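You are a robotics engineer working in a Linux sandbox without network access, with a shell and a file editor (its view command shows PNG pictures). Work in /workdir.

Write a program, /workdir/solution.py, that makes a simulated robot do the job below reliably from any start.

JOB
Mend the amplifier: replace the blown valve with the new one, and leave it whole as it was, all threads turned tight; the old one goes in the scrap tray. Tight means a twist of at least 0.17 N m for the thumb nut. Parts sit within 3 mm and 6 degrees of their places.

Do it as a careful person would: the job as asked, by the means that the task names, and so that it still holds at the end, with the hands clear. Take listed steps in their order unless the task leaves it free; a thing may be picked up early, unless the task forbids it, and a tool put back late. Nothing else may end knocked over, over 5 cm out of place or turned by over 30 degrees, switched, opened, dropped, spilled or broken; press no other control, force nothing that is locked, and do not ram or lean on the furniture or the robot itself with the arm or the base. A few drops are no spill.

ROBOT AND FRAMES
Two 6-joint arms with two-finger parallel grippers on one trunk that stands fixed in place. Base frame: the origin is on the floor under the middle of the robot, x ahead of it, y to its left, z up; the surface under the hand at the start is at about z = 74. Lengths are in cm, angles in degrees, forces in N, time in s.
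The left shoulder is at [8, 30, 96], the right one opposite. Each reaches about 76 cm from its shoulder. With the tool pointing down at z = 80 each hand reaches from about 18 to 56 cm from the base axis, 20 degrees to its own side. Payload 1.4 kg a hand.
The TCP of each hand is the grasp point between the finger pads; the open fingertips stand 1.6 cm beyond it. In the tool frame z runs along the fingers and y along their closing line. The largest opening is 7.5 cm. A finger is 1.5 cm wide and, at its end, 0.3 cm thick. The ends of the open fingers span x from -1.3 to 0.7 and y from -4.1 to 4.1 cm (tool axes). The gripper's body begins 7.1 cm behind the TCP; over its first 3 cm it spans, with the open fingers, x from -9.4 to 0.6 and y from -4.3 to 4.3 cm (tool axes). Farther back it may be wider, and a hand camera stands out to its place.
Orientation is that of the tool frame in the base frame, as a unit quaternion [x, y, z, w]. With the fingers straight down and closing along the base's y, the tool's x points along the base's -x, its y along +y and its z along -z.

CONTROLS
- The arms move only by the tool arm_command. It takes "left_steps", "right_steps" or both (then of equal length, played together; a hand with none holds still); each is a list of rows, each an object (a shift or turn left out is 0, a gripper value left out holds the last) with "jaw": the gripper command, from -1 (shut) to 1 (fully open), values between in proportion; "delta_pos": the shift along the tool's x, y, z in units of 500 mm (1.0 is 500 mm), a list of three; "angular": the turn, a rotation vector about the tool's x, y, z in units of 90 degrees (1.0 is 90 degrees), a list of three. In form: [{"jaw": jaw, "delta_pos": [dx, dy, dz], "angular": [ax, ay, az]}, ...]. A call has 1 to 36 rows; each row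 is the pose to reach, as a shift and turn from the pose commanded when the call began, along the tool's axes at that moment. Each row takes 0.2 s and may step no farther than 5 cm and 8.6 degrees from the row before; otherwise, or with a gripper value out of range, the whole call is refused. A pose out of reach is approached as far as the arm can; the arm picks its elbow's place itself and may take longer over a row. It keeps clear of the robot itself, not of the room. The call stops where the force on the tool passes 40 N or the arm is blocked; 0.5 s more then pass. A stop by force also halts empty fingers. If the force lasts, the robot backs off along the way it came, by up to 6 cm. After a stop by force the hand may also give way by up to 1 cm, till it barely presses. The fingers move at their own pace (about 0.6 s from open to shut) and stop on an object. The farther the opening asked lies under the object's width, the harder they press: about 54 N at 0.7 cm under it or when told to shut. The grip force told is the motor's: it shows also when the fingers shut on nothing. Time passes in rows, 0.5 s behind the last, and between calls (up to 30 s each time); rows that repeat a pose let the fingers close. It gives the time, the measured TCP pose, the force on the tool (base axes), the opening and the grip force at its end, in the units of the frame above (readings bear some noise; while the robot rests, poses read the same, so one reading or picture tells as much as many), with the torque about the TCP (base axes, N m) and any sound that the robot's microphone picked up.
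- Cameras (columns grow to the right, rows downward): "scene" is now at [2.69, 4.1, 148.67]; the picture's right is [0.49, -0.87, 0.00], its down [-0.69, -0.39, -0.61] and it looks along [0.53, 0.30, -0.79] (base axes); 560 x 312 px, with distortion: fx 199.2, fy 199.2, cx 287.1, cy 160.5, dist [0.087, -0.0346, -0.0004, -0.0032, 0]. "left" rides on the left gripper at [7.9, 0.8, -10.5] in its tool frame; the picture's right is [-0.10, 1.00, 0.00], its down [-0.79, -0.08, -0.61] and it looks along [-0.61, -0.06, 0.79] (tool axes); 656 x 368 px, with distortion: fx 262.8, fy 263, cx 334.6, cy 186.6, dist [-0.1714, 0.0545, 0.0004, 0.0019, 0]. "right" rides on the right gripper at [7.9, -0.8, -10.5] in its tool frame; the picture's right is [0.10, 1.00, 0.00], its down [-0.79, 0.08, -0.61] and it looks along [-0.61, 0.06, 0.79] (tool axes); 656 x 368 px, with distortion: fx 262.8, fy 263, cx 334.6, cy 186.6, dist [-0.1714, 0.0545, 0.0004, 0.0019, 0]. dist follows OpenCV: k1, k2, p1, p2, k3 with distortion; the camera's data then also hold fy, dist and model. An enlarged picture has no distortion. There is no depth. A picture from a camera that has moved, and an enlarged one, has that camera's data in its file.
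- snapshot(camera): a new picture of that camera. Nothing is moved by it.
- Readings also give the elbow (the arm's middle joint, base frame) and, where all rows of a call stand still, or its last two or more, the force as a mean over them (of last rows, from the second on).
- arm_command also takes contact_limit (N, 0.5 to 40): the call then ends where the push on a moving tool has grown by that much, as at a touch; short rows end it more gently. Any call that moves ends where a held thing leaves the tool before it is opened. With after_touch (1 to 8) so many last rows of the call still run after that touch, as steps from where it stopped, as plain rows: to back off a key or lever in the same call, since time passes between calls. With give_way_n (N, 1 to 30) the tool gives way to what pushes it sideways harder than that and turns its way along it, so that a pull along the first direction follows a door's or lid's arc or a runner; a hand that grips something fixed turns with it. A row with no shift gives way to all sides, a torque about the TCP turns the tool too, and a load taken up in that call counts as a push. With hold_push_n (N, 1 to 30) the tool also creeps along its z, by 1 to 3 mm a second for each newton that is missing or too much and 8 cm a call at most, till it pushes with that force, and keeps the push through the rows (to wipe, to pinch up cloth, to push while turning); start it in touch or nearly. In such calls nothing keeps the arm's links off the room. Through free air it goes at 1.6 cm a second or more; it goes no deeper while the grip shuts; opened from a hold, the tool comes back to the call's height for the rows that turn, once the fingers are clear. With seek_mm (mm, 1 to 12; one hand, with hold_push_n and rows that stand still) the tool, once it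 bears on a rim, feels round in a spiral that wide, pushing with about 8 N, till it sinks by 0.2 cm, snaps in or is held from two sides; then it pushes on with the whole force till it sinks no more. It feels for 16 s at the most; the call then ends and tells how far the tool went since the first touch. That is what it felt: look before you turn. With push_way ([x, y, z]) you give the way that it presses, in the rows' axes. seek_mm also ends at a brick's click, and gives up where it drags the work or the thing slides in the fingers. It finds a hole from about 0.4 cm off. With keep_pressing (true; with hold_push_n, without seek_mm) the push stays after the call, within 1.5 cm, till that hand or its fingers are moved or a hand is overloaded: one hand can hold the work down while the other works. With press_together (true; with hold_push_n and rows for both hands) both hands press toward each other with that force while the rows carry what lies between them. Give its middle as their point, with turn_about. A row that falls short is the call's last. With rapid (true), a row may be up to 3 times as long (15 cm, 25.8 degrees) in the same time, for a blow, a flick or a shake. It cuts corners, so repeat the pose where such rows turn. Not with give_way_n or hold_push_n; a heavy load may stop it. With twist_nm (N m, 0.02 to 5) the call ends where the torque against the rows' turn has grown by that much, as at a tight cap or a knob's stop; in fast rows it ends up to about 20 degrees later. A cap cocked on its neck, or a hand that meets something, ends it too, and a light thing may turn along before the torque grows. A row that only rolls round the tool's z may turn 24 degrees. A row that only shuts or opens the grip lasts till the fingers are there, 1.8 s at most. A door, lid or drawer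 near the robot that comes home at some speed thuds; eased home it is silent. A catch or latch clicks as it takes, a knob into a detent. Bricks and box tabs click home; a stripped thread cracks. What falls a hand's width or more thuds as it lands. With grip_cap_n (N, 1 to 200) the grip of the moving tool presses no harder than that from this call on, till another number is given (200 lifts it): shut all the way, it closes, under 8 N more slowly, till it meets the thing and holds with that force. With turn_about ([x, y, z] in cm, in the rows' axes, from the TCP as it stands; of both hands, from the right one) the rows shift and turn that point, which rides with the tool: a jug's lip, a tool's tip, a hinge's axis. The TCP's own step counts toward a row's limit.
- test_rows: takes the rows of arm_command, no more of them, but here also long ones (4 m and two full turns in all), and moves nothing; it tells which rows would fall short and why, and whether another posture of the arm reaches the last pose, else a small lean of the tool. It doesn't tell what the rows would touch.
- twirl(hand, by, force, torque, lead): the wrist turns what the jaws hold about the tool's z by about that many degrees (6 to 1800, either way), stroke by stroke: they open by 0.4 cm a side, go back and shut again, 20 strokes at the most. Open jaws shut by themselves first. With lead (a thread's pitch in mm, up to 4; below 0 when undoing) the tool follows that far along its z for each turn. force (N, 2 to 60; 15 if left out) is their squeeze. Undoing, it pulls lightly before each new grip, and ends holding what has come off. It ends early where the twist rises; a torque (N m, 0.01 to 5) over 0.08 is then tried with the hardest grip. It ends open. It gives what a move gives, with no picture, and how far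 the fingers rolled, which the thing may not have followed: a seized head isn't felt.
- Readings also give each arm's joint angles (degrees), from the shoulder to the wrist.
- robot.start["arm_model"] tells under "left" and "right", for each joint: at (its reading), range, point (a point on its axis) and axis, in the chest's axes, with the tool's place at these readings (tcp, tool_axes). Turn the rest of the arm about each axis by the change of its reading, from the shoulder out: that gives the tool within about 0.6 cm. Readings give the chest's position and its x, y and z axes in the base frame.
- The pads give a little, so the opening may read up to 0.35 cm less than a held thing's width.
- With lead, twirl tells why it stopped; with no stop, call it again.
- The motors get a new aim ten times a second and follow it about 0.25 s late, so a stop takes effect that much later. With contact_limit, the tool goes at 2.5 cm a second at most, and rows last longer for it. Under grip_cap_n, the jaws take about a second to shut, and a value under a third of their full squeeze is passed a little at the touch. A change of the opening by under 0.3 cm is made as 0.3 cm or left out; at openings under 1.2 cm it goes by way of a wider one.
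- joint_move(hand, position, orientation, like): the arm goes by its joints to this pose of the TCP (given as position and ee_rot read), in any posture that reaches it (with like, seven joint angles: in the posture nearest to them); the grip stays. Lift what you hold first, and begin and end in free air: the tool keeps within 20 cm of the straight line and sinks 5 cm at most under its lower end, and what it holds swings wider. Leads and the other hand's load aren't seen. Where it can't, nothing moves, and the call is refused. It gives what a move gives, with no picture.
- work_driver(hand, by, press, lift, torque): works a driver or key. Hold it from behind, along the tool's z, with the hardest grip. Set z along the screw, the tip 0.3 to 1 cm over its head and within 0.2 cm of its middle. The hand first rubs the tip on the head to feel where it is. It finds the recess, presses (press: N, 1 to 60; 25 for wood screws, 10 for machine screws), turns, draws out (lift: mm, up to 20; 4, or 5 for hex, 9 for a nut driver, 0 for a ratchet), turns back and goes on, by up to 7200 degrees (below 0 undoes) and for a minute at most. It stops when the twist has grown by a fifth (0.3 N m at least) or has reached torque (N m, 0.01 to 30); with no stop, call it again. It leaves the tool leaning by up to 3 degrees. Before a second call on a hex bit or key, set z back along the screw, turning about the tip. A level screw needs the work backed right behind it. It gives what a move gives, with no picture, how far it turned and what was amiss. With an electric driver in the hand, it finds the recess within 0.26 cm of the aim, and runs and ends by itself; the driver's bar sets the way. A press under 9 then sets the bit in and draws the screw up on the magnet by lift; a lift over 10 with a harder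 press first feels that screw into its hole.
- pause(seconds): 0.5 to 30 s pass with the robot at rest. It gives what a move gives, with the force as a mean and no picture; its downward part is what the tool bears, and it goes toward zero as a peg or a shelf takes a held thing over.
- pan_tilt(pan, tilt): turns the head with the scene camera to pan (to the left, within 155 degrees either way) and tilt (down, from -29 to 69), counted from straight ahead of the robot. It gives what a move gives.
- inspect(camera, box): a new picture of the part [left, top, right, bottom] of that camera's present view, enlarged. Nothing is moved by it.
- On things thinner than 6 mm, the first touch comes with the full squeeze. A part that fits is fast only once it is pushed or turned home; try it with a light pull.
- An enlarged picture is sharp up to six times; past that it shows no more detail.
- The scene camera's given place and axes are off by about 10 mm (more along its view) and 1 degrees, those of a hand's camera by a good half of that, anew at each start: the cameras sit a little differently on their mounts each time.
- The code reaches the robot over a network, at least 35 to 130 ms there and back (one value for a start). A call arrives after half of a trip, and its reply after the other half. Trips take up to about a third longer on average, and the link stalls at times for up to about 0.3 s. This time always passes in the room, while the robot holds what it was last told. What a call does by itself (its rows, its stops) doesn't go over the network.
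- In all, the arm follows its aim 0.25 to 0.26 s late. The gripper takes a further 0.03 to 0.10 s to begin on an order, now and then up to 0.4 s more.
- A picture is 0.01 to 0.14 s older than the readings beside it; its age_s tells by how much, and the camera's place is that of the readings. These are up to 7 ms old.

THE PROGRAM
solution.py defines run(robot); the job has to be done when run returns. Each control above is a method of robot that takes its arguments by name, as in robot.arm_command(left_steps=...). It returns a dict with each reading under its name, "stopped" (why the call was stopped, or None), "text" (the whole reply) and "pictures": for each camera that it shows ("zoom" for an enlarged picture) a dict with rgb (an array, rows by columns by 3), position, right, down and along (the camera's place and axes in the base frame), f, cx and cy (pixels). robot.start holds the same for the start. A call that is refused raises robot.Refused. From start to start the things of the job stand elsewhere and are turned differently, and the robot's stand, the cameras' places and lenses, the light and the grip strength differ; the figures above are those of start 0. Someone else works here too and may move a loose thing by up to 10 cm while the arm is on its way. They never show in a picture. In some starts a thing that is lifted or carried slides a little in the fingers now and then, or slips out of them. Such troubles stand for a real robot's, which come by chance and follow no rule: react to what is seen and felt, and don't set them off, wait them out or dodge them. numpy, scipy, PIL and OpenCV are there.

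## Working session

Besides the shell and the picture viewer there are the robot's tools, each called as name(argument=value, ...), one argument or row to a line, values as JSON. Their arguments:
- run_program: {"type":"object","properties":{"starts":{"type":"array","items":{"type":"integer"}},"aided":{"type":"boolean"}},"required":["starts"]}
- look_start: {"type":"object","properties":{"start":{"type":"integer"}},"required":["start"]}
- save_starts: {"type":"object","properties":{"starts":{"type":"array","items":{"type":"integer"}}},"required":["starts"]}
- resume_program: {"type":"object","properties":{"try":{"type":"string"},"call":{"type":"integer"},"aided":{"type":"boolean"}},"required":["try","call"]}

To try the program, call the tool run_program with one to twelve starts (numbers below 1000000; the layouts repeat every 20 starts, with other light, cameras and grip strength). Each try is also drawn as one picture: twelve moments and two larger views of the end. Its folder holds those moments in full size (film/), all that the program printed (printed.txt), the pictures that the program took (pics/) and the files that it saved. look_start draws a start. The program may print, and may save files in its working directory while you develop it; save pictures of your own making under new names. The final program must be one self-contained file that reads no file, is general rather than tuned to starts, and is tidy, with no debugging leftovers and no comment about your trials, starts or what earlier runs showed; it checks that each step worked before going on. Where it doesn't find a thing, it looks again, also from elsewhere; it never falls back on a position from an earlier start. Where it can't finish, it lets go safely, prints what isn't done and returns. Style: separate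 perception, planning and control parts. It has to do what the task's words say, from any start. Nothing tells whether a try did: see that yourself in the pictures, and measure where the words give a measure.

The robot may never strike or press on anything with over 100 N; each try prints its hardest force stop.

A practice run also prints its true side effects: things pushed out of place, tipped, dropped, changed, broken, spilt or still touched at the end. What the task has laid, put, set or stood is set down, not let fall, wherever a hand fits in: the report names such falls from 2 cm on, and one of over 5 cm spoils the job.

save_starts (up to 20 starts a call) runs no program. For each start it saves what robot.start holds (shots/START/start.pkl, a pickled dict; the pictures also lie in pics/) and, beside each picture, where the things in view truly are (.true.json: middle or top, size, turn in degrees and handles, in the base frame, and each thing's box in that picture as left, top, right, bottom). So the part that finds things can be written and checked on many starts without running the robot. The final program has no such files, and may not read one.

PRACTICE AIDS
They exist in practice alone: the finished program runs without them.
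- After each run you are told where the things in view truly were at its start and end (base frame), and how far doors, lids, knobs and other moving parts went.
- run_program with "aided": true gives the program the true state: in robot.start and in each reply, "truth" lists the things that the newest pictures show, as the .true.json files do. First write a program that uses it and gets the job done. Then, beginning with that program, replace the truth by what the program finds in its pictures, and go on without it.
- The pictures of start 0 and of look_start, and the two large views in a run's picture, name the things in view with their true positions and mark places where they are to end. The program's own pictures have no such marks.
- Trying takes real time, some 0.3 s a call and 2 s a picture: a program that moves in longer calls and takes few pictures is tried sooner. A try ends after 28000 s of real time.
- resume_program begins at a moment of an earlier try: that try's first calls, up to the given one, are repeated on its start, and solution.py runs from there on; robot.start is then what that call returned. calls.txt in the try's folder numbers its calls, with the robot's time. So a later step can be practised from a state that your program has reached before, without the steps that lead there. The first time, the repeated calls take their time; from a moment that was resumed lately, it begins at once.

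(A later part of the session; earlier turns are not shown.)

```bash
cd /workdir/dev && ls -la && wc -l p*.py && cat p0_geometry.py p1_arm.py
```

```text
total 280
drwxr-xr-x 3 agent agent  4096 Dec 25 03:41 .
drwxr-xr-x 7 agent agent  4096 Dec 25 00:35 ..
-rw-r--r-- 1 agent agent  5614 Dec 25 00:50 D1.pkl
-rw-r--r-- 1 agent agent   519 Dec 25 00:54 DF.pkl
-rw-r--r-- 1 agent agent  3199 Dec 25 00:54 bundle.py
-rw-r--r-- 1 agent agent  1582 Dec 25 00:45 dbg.py
-rw-r--r-- 1 agent agent   428 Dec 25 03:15 ed.py
-rw-r--r-- 1 agent agent  1135 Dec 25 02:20 f1.py
-rw-r--r-- 1 agent agent  1443 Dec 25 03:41 fr.py
-rw-r--r-- 1 agent agent  8810 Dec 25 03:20 hooks.py
-rw-r--r-- 1 agent agent   580 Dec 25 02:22 ld.py
-rw-r--r-- 1 agent agent   939 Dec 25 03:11 lg.py
-rw-r--r-- 1 agent agent  3394 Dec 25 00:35 lib0.py
-rwxr-xr-x 1 agent agent  1034 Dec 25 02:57 mk.py
drwxr-xr-x 3 agent agent  4096 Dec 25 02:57 old
-rw-r--r-- 1 agent agent  4084 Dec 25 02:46 p0_geometry.py
-rw-r--r-- 1 agent agent  2828 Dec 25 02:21 p1_arm.py
-rw-r--r-- 1 agent agent 20557 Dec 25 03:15 p2_fit.py
-rw-r--r-- 1 agent agent  8768 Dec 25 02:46 p2b_search.py
-rw-r--r-- 1 agent agent  6213 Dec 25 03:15 p3_models.py
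-rw-r--r-- 1 agent agent  5514 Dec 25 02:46 p4_calib.py
-rw-r--r-- 1 agent agent  7956 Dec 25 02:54 p5_control.py
-rw-r--r-- 1 agent agent  8747 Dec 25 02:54 p6_world.py
-rw-r--r-- 1 agent agent 25656 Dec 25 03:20 p7_plan.py
-rw-r--r-- 1 agent agent 28656 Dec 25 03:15 p8_skills.py
-rw-r--r-- 1 agent agent  1901 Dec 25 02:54 pl1.py
-rw-r--r-- 1 agent agent  4282 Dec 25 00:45 poses5.pkl
-rw-r--r-- 1 agent agent  1270 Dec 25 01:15 rect.py
-rw-r--r-- 1 agent agent  1428 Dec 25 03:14 rp.py
-rw-r--r-- 1 agent agent  1312 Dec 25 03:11 st1.py
-rw-r--r-- 1 agent agent  2239 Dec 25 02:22 st2.py
-rw-r--r-- 1 agent agent  1069 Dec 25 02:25 st3.py
-rw-r--r-- 1 agent agent  1416 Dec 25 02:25 st4.py
-rw-r--r-- 1 agent agent  1360 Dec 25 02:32 st5.py
-rw-r--r-- 1 agent agent   475 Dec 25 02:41 st6.py
-rw-r--r-- 1 agent agent 10891 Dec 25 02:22 survey.pkl
-rw-r--r-- 1 agent agent   371 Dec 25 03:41 t.py
-rwxr-xr-x 1 agent agent   395 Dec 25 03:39 tr.sh
-rw-r--r-- 1 agent agent   484 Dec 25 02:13 v1.py
-rw-r--r-- 1 agent agent   400 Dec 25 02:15 v2.py
   140 p0_geometry.py
    60 p1_arm.py
   416 p2_fit.py
   151 p2b_search.py
   127 p3_models.py
   113 p4_calib.py
   176 p5_control.py
   168 p6_world.py
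   501 p7_plan.py
   618 p8_skills.py
    28 pl1.py
  2498 total
import itertools
from dataclasses import dataclass
from functools import cached_property

import cv2
import numpy as np
from scipy import ndimage
from scipy.sparse.csgraph import dijkstra
from scipy.spatial import ConvexHull
from scipy.spatial.distance import cdist
from scipy.spatial.transform import Rotation

# =============================================================================
# Geometry. Lengths are in cm, angles in degrees unless a name says otherwise.
# A pose is a 4 x 4 matrix, or a stack of them; a twist is [shift, rotation vector in radians].
# =============================================================================

UP = np.array([0.0, 0.0, 1.0])


def unit(v):
    v = np.asarray(v, float)
    return v / np.maximum(np.linalg.norm(v, axis=-1, keepdims=True), 1e-12)


def wrap(angle, period=360.0):
    return (angle + period / 2) % period - period / 2


def bearing(v):
    v = np.asarray(v, float)
    return np.degrees(np.arctan2(v[..., 1], v[..., 0]))


def angle_between(a, b):
    return np.degrees(np.arccos(np.clip((unit(a) * unit(b)).sum(-1), -1, 1)))


def combinations(*values):
    """One flat array for each list of values; together they run through all combinations."""
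    return [axis.ravel() for axis in np.meshgrid(*values, indexing="ij")]


def shift(x, y=None, z=None):
    offset = np.asarray(x, float) if y is None else np.stack(np.broadcast_arrays(x, y, z), -1)
    pose = np.zeros(offset.shape[:-1] + (4, 4)) + np.eye(4)
    pose[..., :3, 3] = offset
    return pose


def turn(rotation_vector):
    pose = np.eye(4)
    pose[:3, :3] = cv2.Rodrigues(np.asarray(rotation_vector, float))[0]
    return pose


def turn_in_plane(angle, first, second):
    pose = np.zeros(np.shape(angle) + (4, 4)) + np.eye(4)
    pose[..., first, first] = pose[..., second, second] = np.cos(np.radians(angle))
    pose[..., second, first] = np.sin(np.radians(angle))
    pose[..., first, second] = -pose[..., second, first]
    return pose


def turn_x(angle):
    return turn_in_plane(angle, 1, 2)


def turn_y(angle):
    return turn_in_plane(angle, 2, 0)


def turn_z(angle):
    return turn_in_plane(angle, 0, 1)


def inverse(pose):
    result = np.zeros_like(pose) + np.eye(4)
    result[..., :3, :3] = np.swapaxes(pose[..., :3, :3], -1, -2)
    result[..., :3, 3:] = -result[..., :3, :3] @ pose[..., :3, 3:]
    return result


def apply(pose, points):
    points = np.asarray(points, float)
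    origin = pose[..., :3, 3] if points.ndim == 1 else pose[..., None, :3, 3]
    return points @ np.swapaxes(pose[..., :3, :3], -1, -2) + origin


def raised(pose, height):
    return shift(0, 0, height) @ pose


def rotation_of(pose):
    return Rotation.from_matrix(pose[:3, :3]).as_rotvec()


def to_twist(pose):
    return np.r_[pose[:3, 3], rotation_of(pose)]


def from_twist(twist):
    return shift(twist[:3]) @ turn(twist[3:])


def frame(origin, z_axis, x_hint):
    """The pose with this origin and z axis whose x axis is nearest to x_hint."""
    z = unit(z_axis)
    y = unit(np.cross(z, x_hint))
    pose = shift(origin)
    pose[:3, :3] = np.column_stack([np.cross(y, z), y, z])
    return pose


def level(pose, height=None):
    """The pose set upright, optionally at a given height."""
    x, y, z = pose[:3, 3]
    return shift(x, y, z if height is None else height) @ turn_z(bearing(pose[:3, 0]))


def gap(a, b):
    """Distance and angle between two poses."""
    twist = to_twist(inverse(a) @ b)
    return np.linalg.norm(twist[:3]), np.degrees(np.linalg.norm(twist[3:]))


def adjoint(pose):
    """Matrix that carries small twists out of the frame `pose`."""
    rotation = pose[:3, :3]
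    result = np.zeros((6, 6))
    result[:3, :3] = result[3:, 3:] = rotation
    result[:3, 3:] = np.cross(pose[:3, 3], rotation.T).T
    return result


def spread(pose, shifts, turns):
    """Base-frame covariance of random shifts along and turns about a frame's axes."""
    sigma = np.r_[np.broadcast_to(shifts, 3), np.radians(np.broadcast_to(turns, 3))]
    root = adjoint(pose) * np.maximum(sigma, 1e-5)
    return root @ root.T


# =============================================================================
# Arm kinematics. Joints: base yaw, shoulder, elbow, wrist pitch, wrist yaw, roll.
# =============================================================================

HANDS = ("left", "right")
SIDE = {"left": 1, "right": -1}
UPPER_ARM, FOREARM, WRIST_LINK, HAND_LENGTH, CRANK = 26.4, (6.0, 24.5), 7.4, 16.63, 4.4
JOINT_RANGE = np.array([[-148, 173], [-88, 118], [2, 175], [-88, 88], [-88, 88], [-118, 118]], float)


def arm_base(hand):
    return np.array([6.0, 30.0 * SIDE[hand], 96.0])


def arm_frames(hand, joints):
    """The frames behind the six joints, then the tool's."""
    yaw, shoulder, elbow, pitch, swing, roll = np.moveaxis(joints, -1, 0)
    links = (shift(arm_base(hand)) @ turn_z(yaw),
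             shift(2, 0, 0) @ turn_y(shoulder),
             shift(0, 0, UPPER_ARM) @ turn_y(elbow),
             shift(-FOREARM[0], 0, FOREARM[1]) @ turn_y(pitch),
             shift(0, 0, WRIST_LINK) @ turn_x(-swing),
             turn_z(roll),
             shift(CRANK, 0, HAND_LENGTH))
    return list(itertools.accumulate(links, np.matmul))


def joint_twists(hand, joints):
    """Base-frame twist of the hand per radian of each joint, as columns."""
    axes = ((2, 1), (1, 1), (1, 1), (1, 1), (0, -1), (2, 1))
    return np.column_stack([sign * adjoint(f)[:, 3 + axis]
                            for f, (axis, sign) in zip(arm_frames(hand, joints), axes)])


def solve_arm(hand, tool):
    """Joint angles for a tool pose, and the stretch that the arm has left (cm)."""
    wrist = apply(tool, (-CRANK, 0, -HAND_LENGTH)) - arm_base(hand)
    yaw = bearing(wrist)
    local = turn_z(-yaw) @ tool
    pitch = wrap(np.degrees(np.arctan2(local[..., 0, 2], local[..., 2, 2])) - 120) + 120
    swing = np.degrees(np.arcsin(np.clip(local[..., 1, 2], -1, 1)))
    roll = bearing((turn_x(swing) @ turn_y(-pitch) @ local)[..., :3, 0])
    out = np.hypot(wrist[..., 0], wrist[..., 1]) - 2 - WRIST_LINK * np.sin(np.radians(pitch))
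    up = wrist[..., 2] - WRIST_LINK * np.cos(np.radians(pitch))
    a, b, span = UPPER_ARM, np.hypot(*FOREARM), np.hypot(out, up)
    bend = np.arccos(np.clip((span ** 2 - a * a - b * b) / (2 * a * b), -1, 1))
    shoulder = np.degrees(np.arctan2(out, up) - np.arctan2(b * np.sin(bend), a + b * np.cos(bend)))
    elbow = np.degrees(bend + np.arctan2(*FOREARM))
    return np.stack([yaw, shoulder, elbow, pitch - shoulder - elbow, swing, roll], -1), a + b - span


def limit_margin(joints):
    return np.minimum(joints - JOINT_RANGE[:, 0], JOINT_RANGE[:, 1] - joints).min(-1)


def tool_pose(point, heading, tilt=0.0, lean=0.0):
    """The tool at `point`: fingers down, then tilted toward `heading` and leaned about it."""
    return shift(point) @ turn_z(heading) @ turn_x(lean) @ turn_y(180 - np.asarray(tilt))
```

```bash
cd /workdir/dev && cat p2_fit.py p3_models.py
```

```text
# =============================================================================
# Perception: solids, pictures, and fitting the first to the second
# =============================================================================

COLOURS = {
    "black": (34, 32, 30), "slate": (55, 54, 54), "cream": (160, 148, 116),
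    "brass": (135, 97, 27), "brown": (76, 48, 34), "red": (70, 16, 11),
    "steel": (132, 126, 117), "china": (175, 168, 155), "wood": (169, 130, 81),
    "blue": (46, 74, 120), "glass": (76, 71, 64), "table": (130, 128, 125),
    "knurl": (112, 80, 24), "groove": (58, 50, 42),
}


def warmth(rgb):
    """Red against blue, from -1 to 1."""
    return (rgb[..., 0] - rgb[..., 2]) / (rgb[..., 0] + rgb[..., 2] + 12)


def distance_from_faces(heights):
    """Signed distance from a solid, given the heights over its square-set faces."""
    return np.linalg.norm(np.maximum(heights, 0), axis=-1) + np.minimum(heights.max(-1), 0)


class Hull:
    """A convex solid. `weight` is the trust in its edges; at 0 it only hides things."""

    def __init__(self, corners, colour, weight=1.0, bevel=0.0, creases=True):
        self.colour, self.weight, self.bevel, self.creases = colour, weight, bevel, creases
        self.corners = np.array(corners, float)
        hull = ConvexHull(self.corners)
        planes, self.edges = list(hull.equations), []
        for face, neighbours in enumerate(hull.neighbors):
            for other in neighbours[neighbours > face]:
                n1, n2 = hull.equations[face, :3], hull.equations[other, :3]
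                if n1 @ n2 < 0.999999:
                    ends = np.intersect1d(hull.simplices[face], hull.simplices[other])
                    self.edges.append((*self.corners[ends], n1, n2))
                    core = self.corners[ends[0]] - bevel * (n1 + n2)
                    for normal in unit([n1 + n2, 5 * n1 + 2 * n2, 2 * n1 + 5 * n2]) if bevel else ():
                        planes.append(np.r_[normal, -normal @ core - bevel])
        self.planes = np.unique(np.round(planes, 7), axis=0)
        self.faces = np.unique(np.round(hull.equations, 7), axis=0)

    def outline(self, eye, step):
        """Points and tangents on the edges that face the eye, and which are creases."""
        found = []
        for a, b, n1, n2 in self.edges:
            facing = int(n1 @ (eye - a) > 0) + int(n2 @ (eye - a) > 0)
            length = np.linalg.norm(b - a)
            if facing == 0 or (facing == 2 and not self.creases) or length < 0.5 * step:
                continue
            count = max(1, int(length / step))
            tangent = (b - a) / length
            places = self.bevel + (length - 2 * self.bevel) * (np.arange(count) + 0.5) / count
            points = a + np.outer(places, tangent)
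            if self.bevel:
                out = n1 + n2 if facing == 2 else np.cross(tangent, eye - a)
                points = points + self.bevel * (unit(out * (out @ (n1 + n2))) - n1 - n2)
            found.append((points, np.tile(tangent, (count, 1)), np.full(count, facing == 2)))
        return found

    def hit(self, eye, rays):
        """Distance along each ray to the solid, or infinity."""
        height = self.planes[:, :3] @ eye + self.planes[:, 3]
        slope = rays @ self.planes[:, :3].T
        distance = -height / np.where(np.abs(slope) < 1e-9, 1e-9, slope)
        enter = np.where(slope < 0, distance, -np.inf).max(1)
        leave = np.where(slope >= 0, distance, np.inf).min(1)
        return np.where((enter < leave) & (enter > 0), enter, np.inf)

    def distance(self, points):
        return distance_from_faces(points @ self.faces[:, :3].T + self.faces[:, 3])

    def shifted(self, offset):
        return Hull(self.corners + offset, self.colour, self.weight, self.bevel, self.creases)


class Cylinder:
    """A round solid along z."""

    def __init__(self, x, y, radius, z0, z1, colour, weight=1.0):
        self.centre, self.radius, self.z0, self.z1 = np.array([x, y], float), radius, z0, z1
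        self.colour, self.weight = colour, weight
        self.corners = np.array([[x + radius * np.cos(a), y + radius * np.sin(a), z]
                                 for a in np.arange(12) * np.pi / 6 for z in (z0, z1)])

    def outline(self, eye, step):
        found = []
        away = eye[:2] - self.centre
        count = max(10, int(2 * np.pi * self.radius / step))
        angles = np.arange(count) * 2 * np.pi / count
        out = np.column_stack([np.cos(angles), np.sin(angles)])
        near = out @ away > self.radius
        for z, face_seen in ((self.z0, eye[2] < self.z0), (self.z1, eye[2] > self.z1)):
            keep = near | face_seen
            if self.z1 - self.z0 < 0.02 and not face_seen:
                continue
            points = np.column_stack([self.centre + self.radius * out, np.full(count, z)])
            tangents = np.column_stack([-out[:, 1], out[:, 0], np.zeros(count)])
            crease = near & face_seen & (self.z1 - self.z0 >= 0.02)
            found.append((points[keep], tangents[keep], crease[keep]))
        count = int((self.z1 - self.z0) / step + 0.5)
        if count and np.linalg.norm(away) > self.radius:
            heights = self.z0 + (self.z1 - self.z0) * (np.arange(count) + 0.5) / count
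            for side in (-1, 1):
                a = np.arctan2(away[1], away[0]) + side * np.arccos(self.radius / np.linalg.norm(away))
                foot = self.centre + self.radius * np.array([np.cos(a), np.sin(a)])
                found.append((np.column_stack([np.tile(foot, (count, 1)), heights]),
                              np.tile(UP, (count, 1)), np.zeros(count, bool)))
        return found

    def hit(self, eye, rays):
        away = eye[:2] - self.centre
        a = np.maximum((rays[:, :2] ** 2).sum(1), 1e-12)
        b = rays[:, :2] @ away
        square = b * b - a * (away @ away - self.radius ** 2)
        root = np.sqrt(np.maximum(square, 0))
        rise = np.where(np.abs(rays[:, 2]) < 1e-9, 1e-9, rays[:, 2])
        t0, t1 = (self.z0 - eye[2]) / rise, (self.z1 - eye[2]) / rise
        enter = np.maximum((-b - root) / a, np.minimum(t0, t1))
        leave = np.minimum((-b + root) / a, np.maximum(t0, t1))
        return np.where((square > 0) & (enter < leave) & (enter > 0), enter, np.inf)

    def distance(self, points):
        aside = np.linalg.norm(points[..., :2] - self.centre, axis=-1) - self.radius
        return distance_from_faces(np.stack([aside, self.z0 - points[..., 2], points[..., 2] - self.z1], -1))

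    def shifted(self, offset):
        return Cylinder(*(self.centre + offset[:2]), self.radius, self.z0 + offset[2], self.z1 + offset[2],
                        self.colour, self.weight)


class Balls:
    """Balls that together cover something. They hide things but have no edges."""

    colour, weight = "black", 0

    def __init__(self, centres, radii):
        self.corners, self.radii = centres, radii

    def hit(self, eye, rays):
        along = unit(rays) @ (self.corners - eye).T
        through = (((self.corners - eye) ** 2).sum(1) - along ** 2 < self.radii ** 2) & (along > 0)
        return np.where(through, along - self.radii, np.inf).min(1) / np.linalg.norm(rays, axis=1)

    def distance(self, points):
        return (cdist(points, self.corners) - self.radii).min(1)


def box(xs, ys, zs, colour, weight=1.0, bevel=0.0, creases=True):
    return Hull(list(itertools.product(xs, ys, zs)), colour, weight, bevel, creases)


def disc(x, y, radius, z, colour, weight=1.0):
    """A round mark or the mouth of a hole in a face at height z."""
    return Cylinder(x, y, radius, z - 0.005, z + 0.005, colour, weight)


def corners_of(solids):
    return np.vstack([solid.corners for solid in solids])


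def bounding_ball(solids):
    corners = corners_of(solids)
    middle = (corners.min(0) + corners.max(0)) / 2
    return middle, 1.25 * np.linalg.norm(corners - middle, axis=1).max()


def camera_pose(picture):
    """The camera's pose as the robot reports it: x right, y down, z along."""
    return frame(picture["position"], picture["along"], picture["right"])


class View:
    """A picture without distortion and the pose that its camera is believed to have."""

    def __init__(self, picture, pose=None):
        self.rgb = np.asarray(picture["rgb"], np.float32)
        self.f = float(picture["f"])
        self.centre = np.array([picture["cx"], picture["cy"]], float) - 0.5
        self.size = np.array(self.rgb.shape[1::-1])
        self.reported = camera_pose(picture)
        self.pose = self.reported if pose is None else pose
        self._blurred = {}

    def blurred(self, sigma):
        if sigma not in self._blurred:
            self._blurred[sigma] = cv2.GaussianBlur(self.rgb, (0, 0), sigma)
        return self._blurred[sigma]

    def project(self, points):
        """Pixels and depths of base-frame points."""
        local = apply(inverse(self.pose), points)
        depth = local[..., 2]
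        return self.centre + self.f * local[..., :2] / np.maximum(depth, 0.1)[..., None], depth

    def rays(self, pixels):
        """Base-frame directions through pixels, each of depth 1."""
        flat = (np.asarray(pixels, float) - self.centre) / self.f
        return np.concatenate([flat, np.ones_like(flat[..., :1])], -1) @ self.pose[:3, :3].T

    def on_plane(self, pixels, height):
        """Where the rays through pixels meet a level plane."""
        rays, eye = self.rays(pixels), self.pose[:3, 3]
        return eye + rays * ((height - eye[2]) / np.minimum(rays[..., 2:], -1e-3))

    def contains(self, pixels, margin=0):
        return ((pixels >= margin) & (pixels <= self.size - 1 - margin)).all(-1)

    def colours(self, pixels, sigma=0.7):
        """Colours at a two-dimensional array of pixels."""
        pixels = pixels.astype(np.float32)
        return cv2.remap(self.blurred(sigma), pixels[..., 0], pixels[..., 1], cv2.INTER_LINEAR,
                         borderMode=cv2.BORDER_REPLICATE)

    def cast(self, pixels, bodies):
        """Depth and colour name of what the (pose, solids) pairs show at pixels."""
        rays = self.rays(pixels)
        depth, names = np.full(len(rays), np.inf), np.full(len(rays), "table", dtype=object)
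        for pose, solids in bodies:
            eye, local = apply(inverse(pose), self.pose[:3, 3]), rays @ pose[:3, :3]
            middle, radius = bounding_ball(solids)
            near = np.flatnonzero(np.linalg.norm(np.cross(unit(local), middle - eye), axis=1) < radius)
            for solid in solids if len(near) else ():
                distance = solid.hit(eye, local[near])
                nearer = distance < depth[near]
                depth[near[nearer]], names[near[nearer]] = distance[nearer], solid.colour
        return depth, names


class Edges:
    """The edges that a body should show in a view, and those found near them."""

    PEAKS = 4

    def __init__(self, view, pose, solids, others, spacing):
        self.view = view
        eye = apply(inverse(pose), view.pose[:3, 3])
        points, tangents, weights = [np.zeros((0, 3))], [np.zeros((0, 3))], [np.zeros(0)]
        owners, creases = [], [np.zeros(0, bool)]
        for solid in solids:
            step = spacing * np.linalg.norm(solid.corners.mean(0) - eye) / view.f
            for p, t, crease in solid.outline(eye, step) if solid.weight else ():
                points.append(p)
                tangents.append(t)
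                creases.append(crease)
                weights.append(solid.weight * np.where(crease, 0.4, 1.0))
                owners += [solid] * len(p)
        points, tangents, weights, creases = map(np.concatenate, (points, tangents, weights, creases))
        pixels, depth = view.project(apply(pose, points))
        along = view.project(apply(pose, points + 0.01 * tangents))[0] - pixels
        normals = unit(along[:, ::-1] * [1, -1])
        keep = np.flatnonzero((depth > 2) & view.contains(pixels, 3))
        bodies = [(pose, solids)] + list(others)
        sides = [view.cast(pixels[keep] + s * 1.3 * normals[keep], bodies) for s in (-1, 1)]
        (depth0, names0), (depth1, names1) = sides
        slack = 0.15 + 5 * depth[keep] / view.f
        seen = view.cast(pixels[keep], bodies)[0] > depth[keep] - 0.04 - 0.15 * slack
        own = np.array([owners[i].colour for i in keep], dtype=object)
        seen &= ((names0 == own) | (depth0 > depth[keep] - slack))
        seen &= ((names1 == own) | (depth1 > depth[keep] - slack))
        seen &= (names0 == own) | (names1 == own)
        flush = np.maximum(depth0, depth1) < depth[keep] + slack
        seen &= (names0 != names1) | creases[keep] | ~flush
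        keep = keep[seen]
        before, after = (np.array([COLOURS[n] for n in names[seen]], float).reshape(-1, 3)
                         for names in (names0, names1))
        self.points, self.pixels, self.normals = points[keep], pixels[keep], normals[keep]
        self.owners = [owners[i] for i in keep]
        self.own_side = np.where((names1 == own)[seen], 1, -1)
        self.own_warmth = warmth(np.where(self.own_side[:, None] > 0, after, before))
        self.signed = np.abs(np.log(after / before)).max(1, initial=0) > 0.8
        self.contrast = unit(after - before)
        self.weights = weights[keep] * np.where((after == before).all(1) & ~creases[keep], 0.5, 1.0)
        to_camera = inverse(view.pose) @ pose
        local = apply(to_camera, self.points)
        pull = np.column_stack([self.normals, -(self.normals * local[:, :2]).sum(1) / local[:, 2]])
        pull = view.f * pull / local[:, 2:] @ to_camera[:3, :3]
        self.jacobian = np.hstack([pull, np.cross(self.points, pull)])

    def search(self, reach, step):
        """Find the likeliest colour steps within `reach` pixels across each edge."""
        count = int(np.ceil(reach / step)) + 2
        offsets = np.arange(-count, count + 1) * step
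        lines = self.pixels[:, None] + offsets[None, :, None] * self.normals[:, None]
        along = (self.normals[:, ::-1] * [1, -1])[:, None]
        sigma = round(0.6 * step, 1)
        colours = sum(self.view.colours(lines + k * step * along, sigma) for k in (-2, -1, 0, 1, 2)) / 5
        slope = colours[:, 2:] - colours[:, :-2]
        strength = np.where(self.signed[:, None], np.einsum("nkc,nc->nk", slope, self.contrast),
                            np.linalg.norm(slope, axis=2))
        strength = strength * self.view.contains(lines[:, 1:-1], 1)
        left, middle, right = strength[:, :-2], strength[:, 1:-1], strength[:, 2:]
        relative = np.maximum(middle, 0) / (colours[:, 2:-2].mean(2) + 30)
        quality = np.where((middle > left) & (middle >= right), relative ** 2 / (relative ** 2 + 0.04), 0)
        tint = warmth(np.where(self.own_side[:, None, None] > 0, colours[:, 4:], colours[:, :-4]))
        quality *= 0.25 + 0.75 * np.exp(-0.5 * ((tint - self.own_warmth[:, None] - 0.03) / 0.22) ** 4)
        fine = 0.5 * (left - right) / np.minimum(left - 2 * middle + right, -1e-6)
        best = np.argsort(-quality, axis=1)[:, :self.PEAKS]
        places = offsets[2:-2] + step * np.clip(fine, -0.5, 0.5)
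        self.places = np.take_along_axis(places, best, 1)
        self.quality = np.take_along_axis(quality, best, 1)


class Fit:
    """A body's fitted pose, its base-frame covariance, and how well pictures bear it out."""

    def __init__(self, pose, covariance=None, support=0.0, amount=0.0, score=-np.inf):
        self.pose, self.covariance = pose, covariance
        self.support, self.amount, self.score = support, amount, score


class EdgeMatch:
    """The linearised problem of laying predicted edges on found ones."""

    FLOOR = 0.12
    SHARED = 0.15

    def __init__(self, edges, scales, prior, offset):
        self.jacobian = np.vstack([e.jacobian / s for e, s in zip(edges, scales)])
        self.places = np.vstack([e.places / s for e, s in zip(edges, scales)])
        self.quality = np.vstack([e.quality for e in edges])
        self.weights = np.concatenate([e.weights for e in edges])
        self.prior, self.stiffness, self.offset = prior, np.linalg.inv(prior), offset

    def match(self, twist, sigma):
        miss = self.places - (self.jacobian @ twist)[:, None]
        return self.quality * np.exp(-0.5 * (miss / sigma) ** 2)

    def score(self, twist):
        total = twist + self.offset
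        seen = self.weights @ np.log((self.FLOOR + self.match(twist, 1.0).max(1)) / (self.FLOOR + 0.2))
        return self.SHARED * seen - 0.5 * total @ self.stiffness @ total

    def refine(self, twist, sigmas):
        for sigma in sigmas:
            match = self.match(twist, sigma) ** 1.5
            share = match / (self.FLOOR + match.sum(1, keepdims=True))
            weighted = self.jacobian.T * (self.SHARED * self.weights / min(sigma, 0.6) ** 2)
            self.information = (weighted * share.sum(1)) @ self.jacobian
            twist = np.linalg.solve(self.information + self.stiffness,
                                    weighted @ (share * self.places).sum(1) - self.stiffness @ self.offset)
        return twist

    def result(self, pose, twist):
        amount = self.weights @ (self.match(twist, 1.2).max(1) > 0.15)
        posterior = adjoint(pose) @ np.linalg.inv(self.information + self.stiffness) @ adjoint(pose).T
        return Fit(pose, posterior, amount / self.weights.sum(), amount, self.score(twist))

    def distinct(self, twists, count):
        chosen = []
        for twist in twists:
            if all(np.abs(self.jacobian @ (twist - other)).mean() > 1.2 for other in chosen):
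                chosen.append(twist)
            if len(chosen) == count:
                break
        return chosen

    def candidates(self, count=3000):
        """A few different twists that score well, the best first."""
        random = np.random.default_rng(0)
        draws = random.standard_normal((count, 6)) @ np.linalg.cholesky(self.prior).T - self.offset
        draws[0] = 0
        grid = np.arange(-40, 41)
        near = self.quality[:, :, None] * np.exp(-0.5 * ((self.places[:, :, None] - grid) / 2.0) ** 2)
        table = (np.log(self.FLOOR + near.max(1)) * self.weights[:, None]).astype(np.float32)
        moves = (draws @ self.jacobian.T).astype(np.float32)
        scores = table[np.arange(len(table)), np.clip(np.rint(moves), -40, 40).astype(int) + 40].sum(1)
        guesses = self.distinct(draws[np.argsort(-scores)[:400]], 14)
        refined = [self.refine(guess, (3, 2.5, 2, 2, 1.5, 1.2, 1)) for guess in guesses]
        return self.distinct(sorted(refined, key=self.score, reverse=True), 4)


def fit_body(views, pose, solids, covariance, others=(), spacing=6, enough=0.85):
    """Move a body from `pose`, within a base-frame covariance, onto its edges in the views."""
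    prior = adjoint(inverse(pose)) @ covariance @ adjoint(inverse(pose)).T + 1e-10 * np.eye(6)

    def pose_problem(current, limit):
        edges = [Edges(view, current, solids, others, spacing * (1 if limit < 10 else 1.4)) for view in views]
        edges = [e for e in edges if len(e.points) >= 6]
        if not edges:
            return None, 0
        reaches = [3 * np.sqrt(np.percentile(((e.jacobian @ prior) * e.jacobian).sum(1), 80)) + 3
                   for e in edges]
        reaches = [max(4.0, min(r, limit * r / max(reaches))) for r in reaches]
        scales = [max(1.0, r / 24) for r in reaches]
        for e, reach, scale in zip(edges, reaches, scales):
            e.search(reach, scale)
        return EdgeMatch(edges, scales, prior, to_twist(inverse(pose) @ current)), max(reaches)

    def settle(current, reach):
        for _ in range(7):
            problem, reach = pose_problem(current, reach / 2.2)
            if problem is None:
                return Fit(pose)
            if reach > 4:
                schedules = ((5, 4, 3, 2.5, 2, 1.5, 1.2, 1, 1), (2, 1.5, 1.2, 1, 1), (1, 1, 1))
            else:
                schedules = ((1.5, 1.2, 1, 0.8, 0.8, 0.8),)
            twist = max((problem.refine(np.zeros(6), s) for s in schedules), key=problem.score)
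            current = current @ from_twist(twist)
            if reach <= 4 and np.abs(problem.jacobian @ twist).mean() < 0.3:
                break
        return problem.result(current, twist)

    best = Fit(pose)
    first, first_reach = pose_problem(pose, np.inf)
    for guess in first.candidates() if first else ():
        fit = settle(pose @ from_twist(guess), first_reach)
        if fit.score > best.score:
            best = fit
        if best.support >= enough:
            break
    return best


# =============================================================================
# Perception: shapes of the parts. The amplifier's frame stands on the table under
# the middle socket, x along the row of valves, y toward the back.
# =============================================================================

TABLE = 74.0
DECK, SOCKET_TOP = 5.4, 6.85
STUD_X, STUD_TOP = 6.8, 17.3
NUT_RADIUS, NUT_HEIGHT = 1.23, 1.3
CAGE_HEIGHT, HANDLE_HEIGHT = 10.6, 2.0
SHIELD_RADIUS, SHIELD_HEIGHT = 2.05, 8.8
BAR_HEIGHT = 0.8

CHASSIS = [
    box((-12, 12), (-4.02, 11.57), (0.56, DECK), "cream", 1, 0.3),
    box((-10.18, -3.02), (6.4, 9.16), (DECK, 11), "slate"),
    box((3.82, 9.8), (6.4, 9.16), (DECK, 11), "slate"),
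    box((-9.45, -3.75), (4.8, 10.6), (6.1, 10.18), "slate", 0.6, 0.5),
    box((4.6, 9.12), (4.8, 10.6), (6.1, 10.18), "slate", 0.6, 0.5),
    Cylinder(0.3, 7.77, 1.37, DECK, 10.6, "steel", 0.5),
    Cylinder(0, 0, 1.63, DECK, SOCKET_TOP, "china", 0.5),
    disc(0, 0, 1.05, SOCKET_TOP, "groove"),
    disc(0, 0, 0.7, SOCKET_TOP + 0.01, "china"),
] + [solid for side in (-1, 1) for solid in (
    Cylinder(side * STUD_X, 0, 0.295, DECK, STUD_TOP - 0.1, "steel"),
    Cylinder(side * 4.2, 0, 1.1, DECK, 6.7, "china", 0.3),
    Cylinder(side * 4.2, 0, 0.9, 6.7, 11.1, "glass", 0))]


def cage_solids():
    x, y, half = 8.23, 2.68, 0.14
    solids = [box((-8.5, 8.5), (-2.8, 2.8), (10.33, CAGE_HEIGHT), "slate"),
              box((-2.39, 2.39), (-0.7, 0.7), (10.3, CAGE_HEIGHT + HANDLE_HEIGHT), "brown", 1, 0.15)]

    def strip(x0, x1, y0, y1, heights, weight):
        solids.append(box((x0 - half, x1 + half), (y0 - half, y1 + half), heights, "black", weight, creases=False))

    for side in (-1, 1):
        for place in np.linspace(-x, x, 8):
            strip(place, place, side * y, side * y, (0.6, 9.6), 0.4)
        for place in (-1.0, 1.0):
            strip(side * x, side * x, place, place, (0.6, 9.6), 0.4)
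        for heights in ((0, 0.6), (9.6, 10.33)):
            strip(-x, x, side * y, side * y, heights, 0.7)
            strip(side * x, side * x, 2 * half - y, y - 2 * half, heights, 0.7)
    return solids


CAGE = cage_solids()
CAGE_BULK = [box((-8.5, 8.5), (-2.8, 2.8), (0, CAGE_HEIGHT), "slate"), CAGE[1]]
NUT = [Cylinder(0, 0, NUT_RADIUS, 0.27, NUT_HEIGHT - 0.01, "knurl", 0.3), Cylinder(0, 0, 0.7, 0, 0.27, "knurl", 0),
       disc(0, 0, NUT_RADIUS, NUT_HEIGHT, "brass", 2), disc(0, 0, 0.365, NUT_HEIGHT + 0.01, "knurl", 1.5)]
SHIELD = [Cylinder(0, 0, SHIELD_RADIUS, 0, SHIELD_HEIGHT, "red"), disc(0, 0, 1.09, SHIELD_HEIGHT, "groove")]
BAR = [box((-7.59, 7.59), (-0.89, 0.89), (0, BAR_HEIGHT), "brown")] + [
    disc(x, 0, 0.4, BAR_HEIGHT, "groove") for x in (-STUD_X, STUD_X)]


def valve_solids(base_colour):
    return [Cylinder(0, 0, 0.98, 0.15, 1.35, "slate", 0.15),
            Cylinder(0, 0, 1.6, 1.35, 2.83, base_colour, 1.5),
            Cylinder(0, 0, 1.4, 2.83, 6.7, "glass", 0.6),
            Cylinder(0, 0, 1.1, 6.7, 7.8, "glass", 0)]


TRAY_FLOOR = 0.4
TRAY = [box((-6.1, 6.1), (-4.6, 4.6), (0, TRAY_FLOOR), "blue", 0.2)] + [solid for side in (-1, 1) for solid in (
    box((-6.5, 6.5), (side * 4.6, side * 5), (0, 3), "blue"), box((side * 6.1, side * 6.5), (-4.6, 4.6), (0, 3), "blue"))]
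STAND = [box((-5.2, 5.2), (-2.5, 2.5), (0, 1.8), "wood", 1, 0.15)] + [disc(x, 0, 1.05, 1.8, "groove") for x in (-2.7, 2.7)]

CAMERA_MOUNT = {hand: frame((7.92, 0.76 * side, -10.5), (-0.6087, -0.0597 * side, 0.7912), (-0.0975 * side, 0.9952, 0))
                for hand, side in SIDE.items()}


def finger_solids(opening):
    """The gripper in its tool frame. Each section is (front x, back x, z, pad, thickness)."""
    solids = [box((-9.4, 0.7), (-opening / 2 - 3.3, opening / 2 + 3.3), (-10, -4.99), "black", 0)]
    for side in (-1, 1):
        def corners(*points):
            return [(x, side * (opening / 2 - 0.04 + y), z) for x, y, z in points]
        tip = corners((0.72, 0, 1.37), (-0.48, 0, 1.55), (0.72, 0.216, 1.37), (-0.48, 0.216, 1.55))
        knee = corners((0.676, 0.068, -0.97), (-2.75, 0.068, -0.97), (0.676, 0.645, -0.97), (-2.75, 0.3, -0.97))
        root = corners((0.536, 0.433, -5), (-6.42, 0.433, -5), (0.536, 2.463, -5), (-6.42, 0.5, -5))
        solids += [Hull(tip + knee, "black", creases=False), Hull(knee + root, "black", creases=False)]
    return solids


TRUNK = [box((-10, 14), (-38, 38), (70, 92), "black", 0)]


def balls(xs, ys, zs, radius):
    """Rows of x, y, z and radius for a lattice of balls."""
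    return np.column_stack(combinations(xs, ys, zs, radius))


def cover(solids):
    """A lattice of balls that fills the box around some solids."""
    corners = corners_of(solids)
    low, high = corners.min(0), corners.max(0)
    radius = min(2.1, (high - low).min() / 2)
    counts = np.ceil((high - low - 2 * radius) / (1.5 * radius) - 0.01).astype(int) + 1
    return balls(*map(np.linspace, low + radius, high - radius, counts), 1.2 * radius)


def finger_balls(opening):
    sections = ((1.2, -0.35, 0.33), (0.5, -0.9, 0.4), (-0.3, -1.6, 0.5), (-1.3, -2.5, 0.7),
                (-2.7, -3.6, 0.95), (-4.3, -5.0, 1.25), (-6.0, -7.0, 1.8))
    return np.vstack([balls(np.linspace(back, 0.7 - 0.9 * radius, 3), side * (opening / 2 + radius - 0.2), z, radius)
                      for z, back, radius in sections for side in (-1, 1)])


LINK_BALLS = {
    1: balls(0, 0, (14, 20, 26), 4.5),
    2: balls(-6, 0, (1, 6, 11, 16, 20), 3.8),
    3: np.vstack([balls(0, 0, 0, 4.3), balls(-3, 0, 3, 3.8)]),
    4: np.vstack([balls((-4.5, -7.5), 0, 0.5, 3.8), balls(-6.5, 0, -3, 3.3)]),
    6: np.vstack([balls((-7.8, -4.4, -1), (-3, 0, 3), -8.6, 2.0), balls(-4.4, 0, (-11.5, -14.5, -17.5), 3.4),
                  balls(-8, 0, -11.5, 2.0), balls((0, 2, 4, 6), 0, -11.2, 1.0), balls(8.5, 0, -11.3, 2.2)])}


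def arm_balls(hand, joints, opening, load=np.zeros((0, 4))):
    """Centres and radii of balls that cover an arm, and a load given in its tool frame."""
    frames = arm_frames(hand, joints)
    groups = [(6, finger_balls(opening)), *LINK_BALLS.items(), (6, load)]
    return (np.concatenate([apply(frames[link], rows[:, :3]) for link, rows in groups], -2),
            np.concatenate([rows[:, 3] for _, rows in groups]))
```

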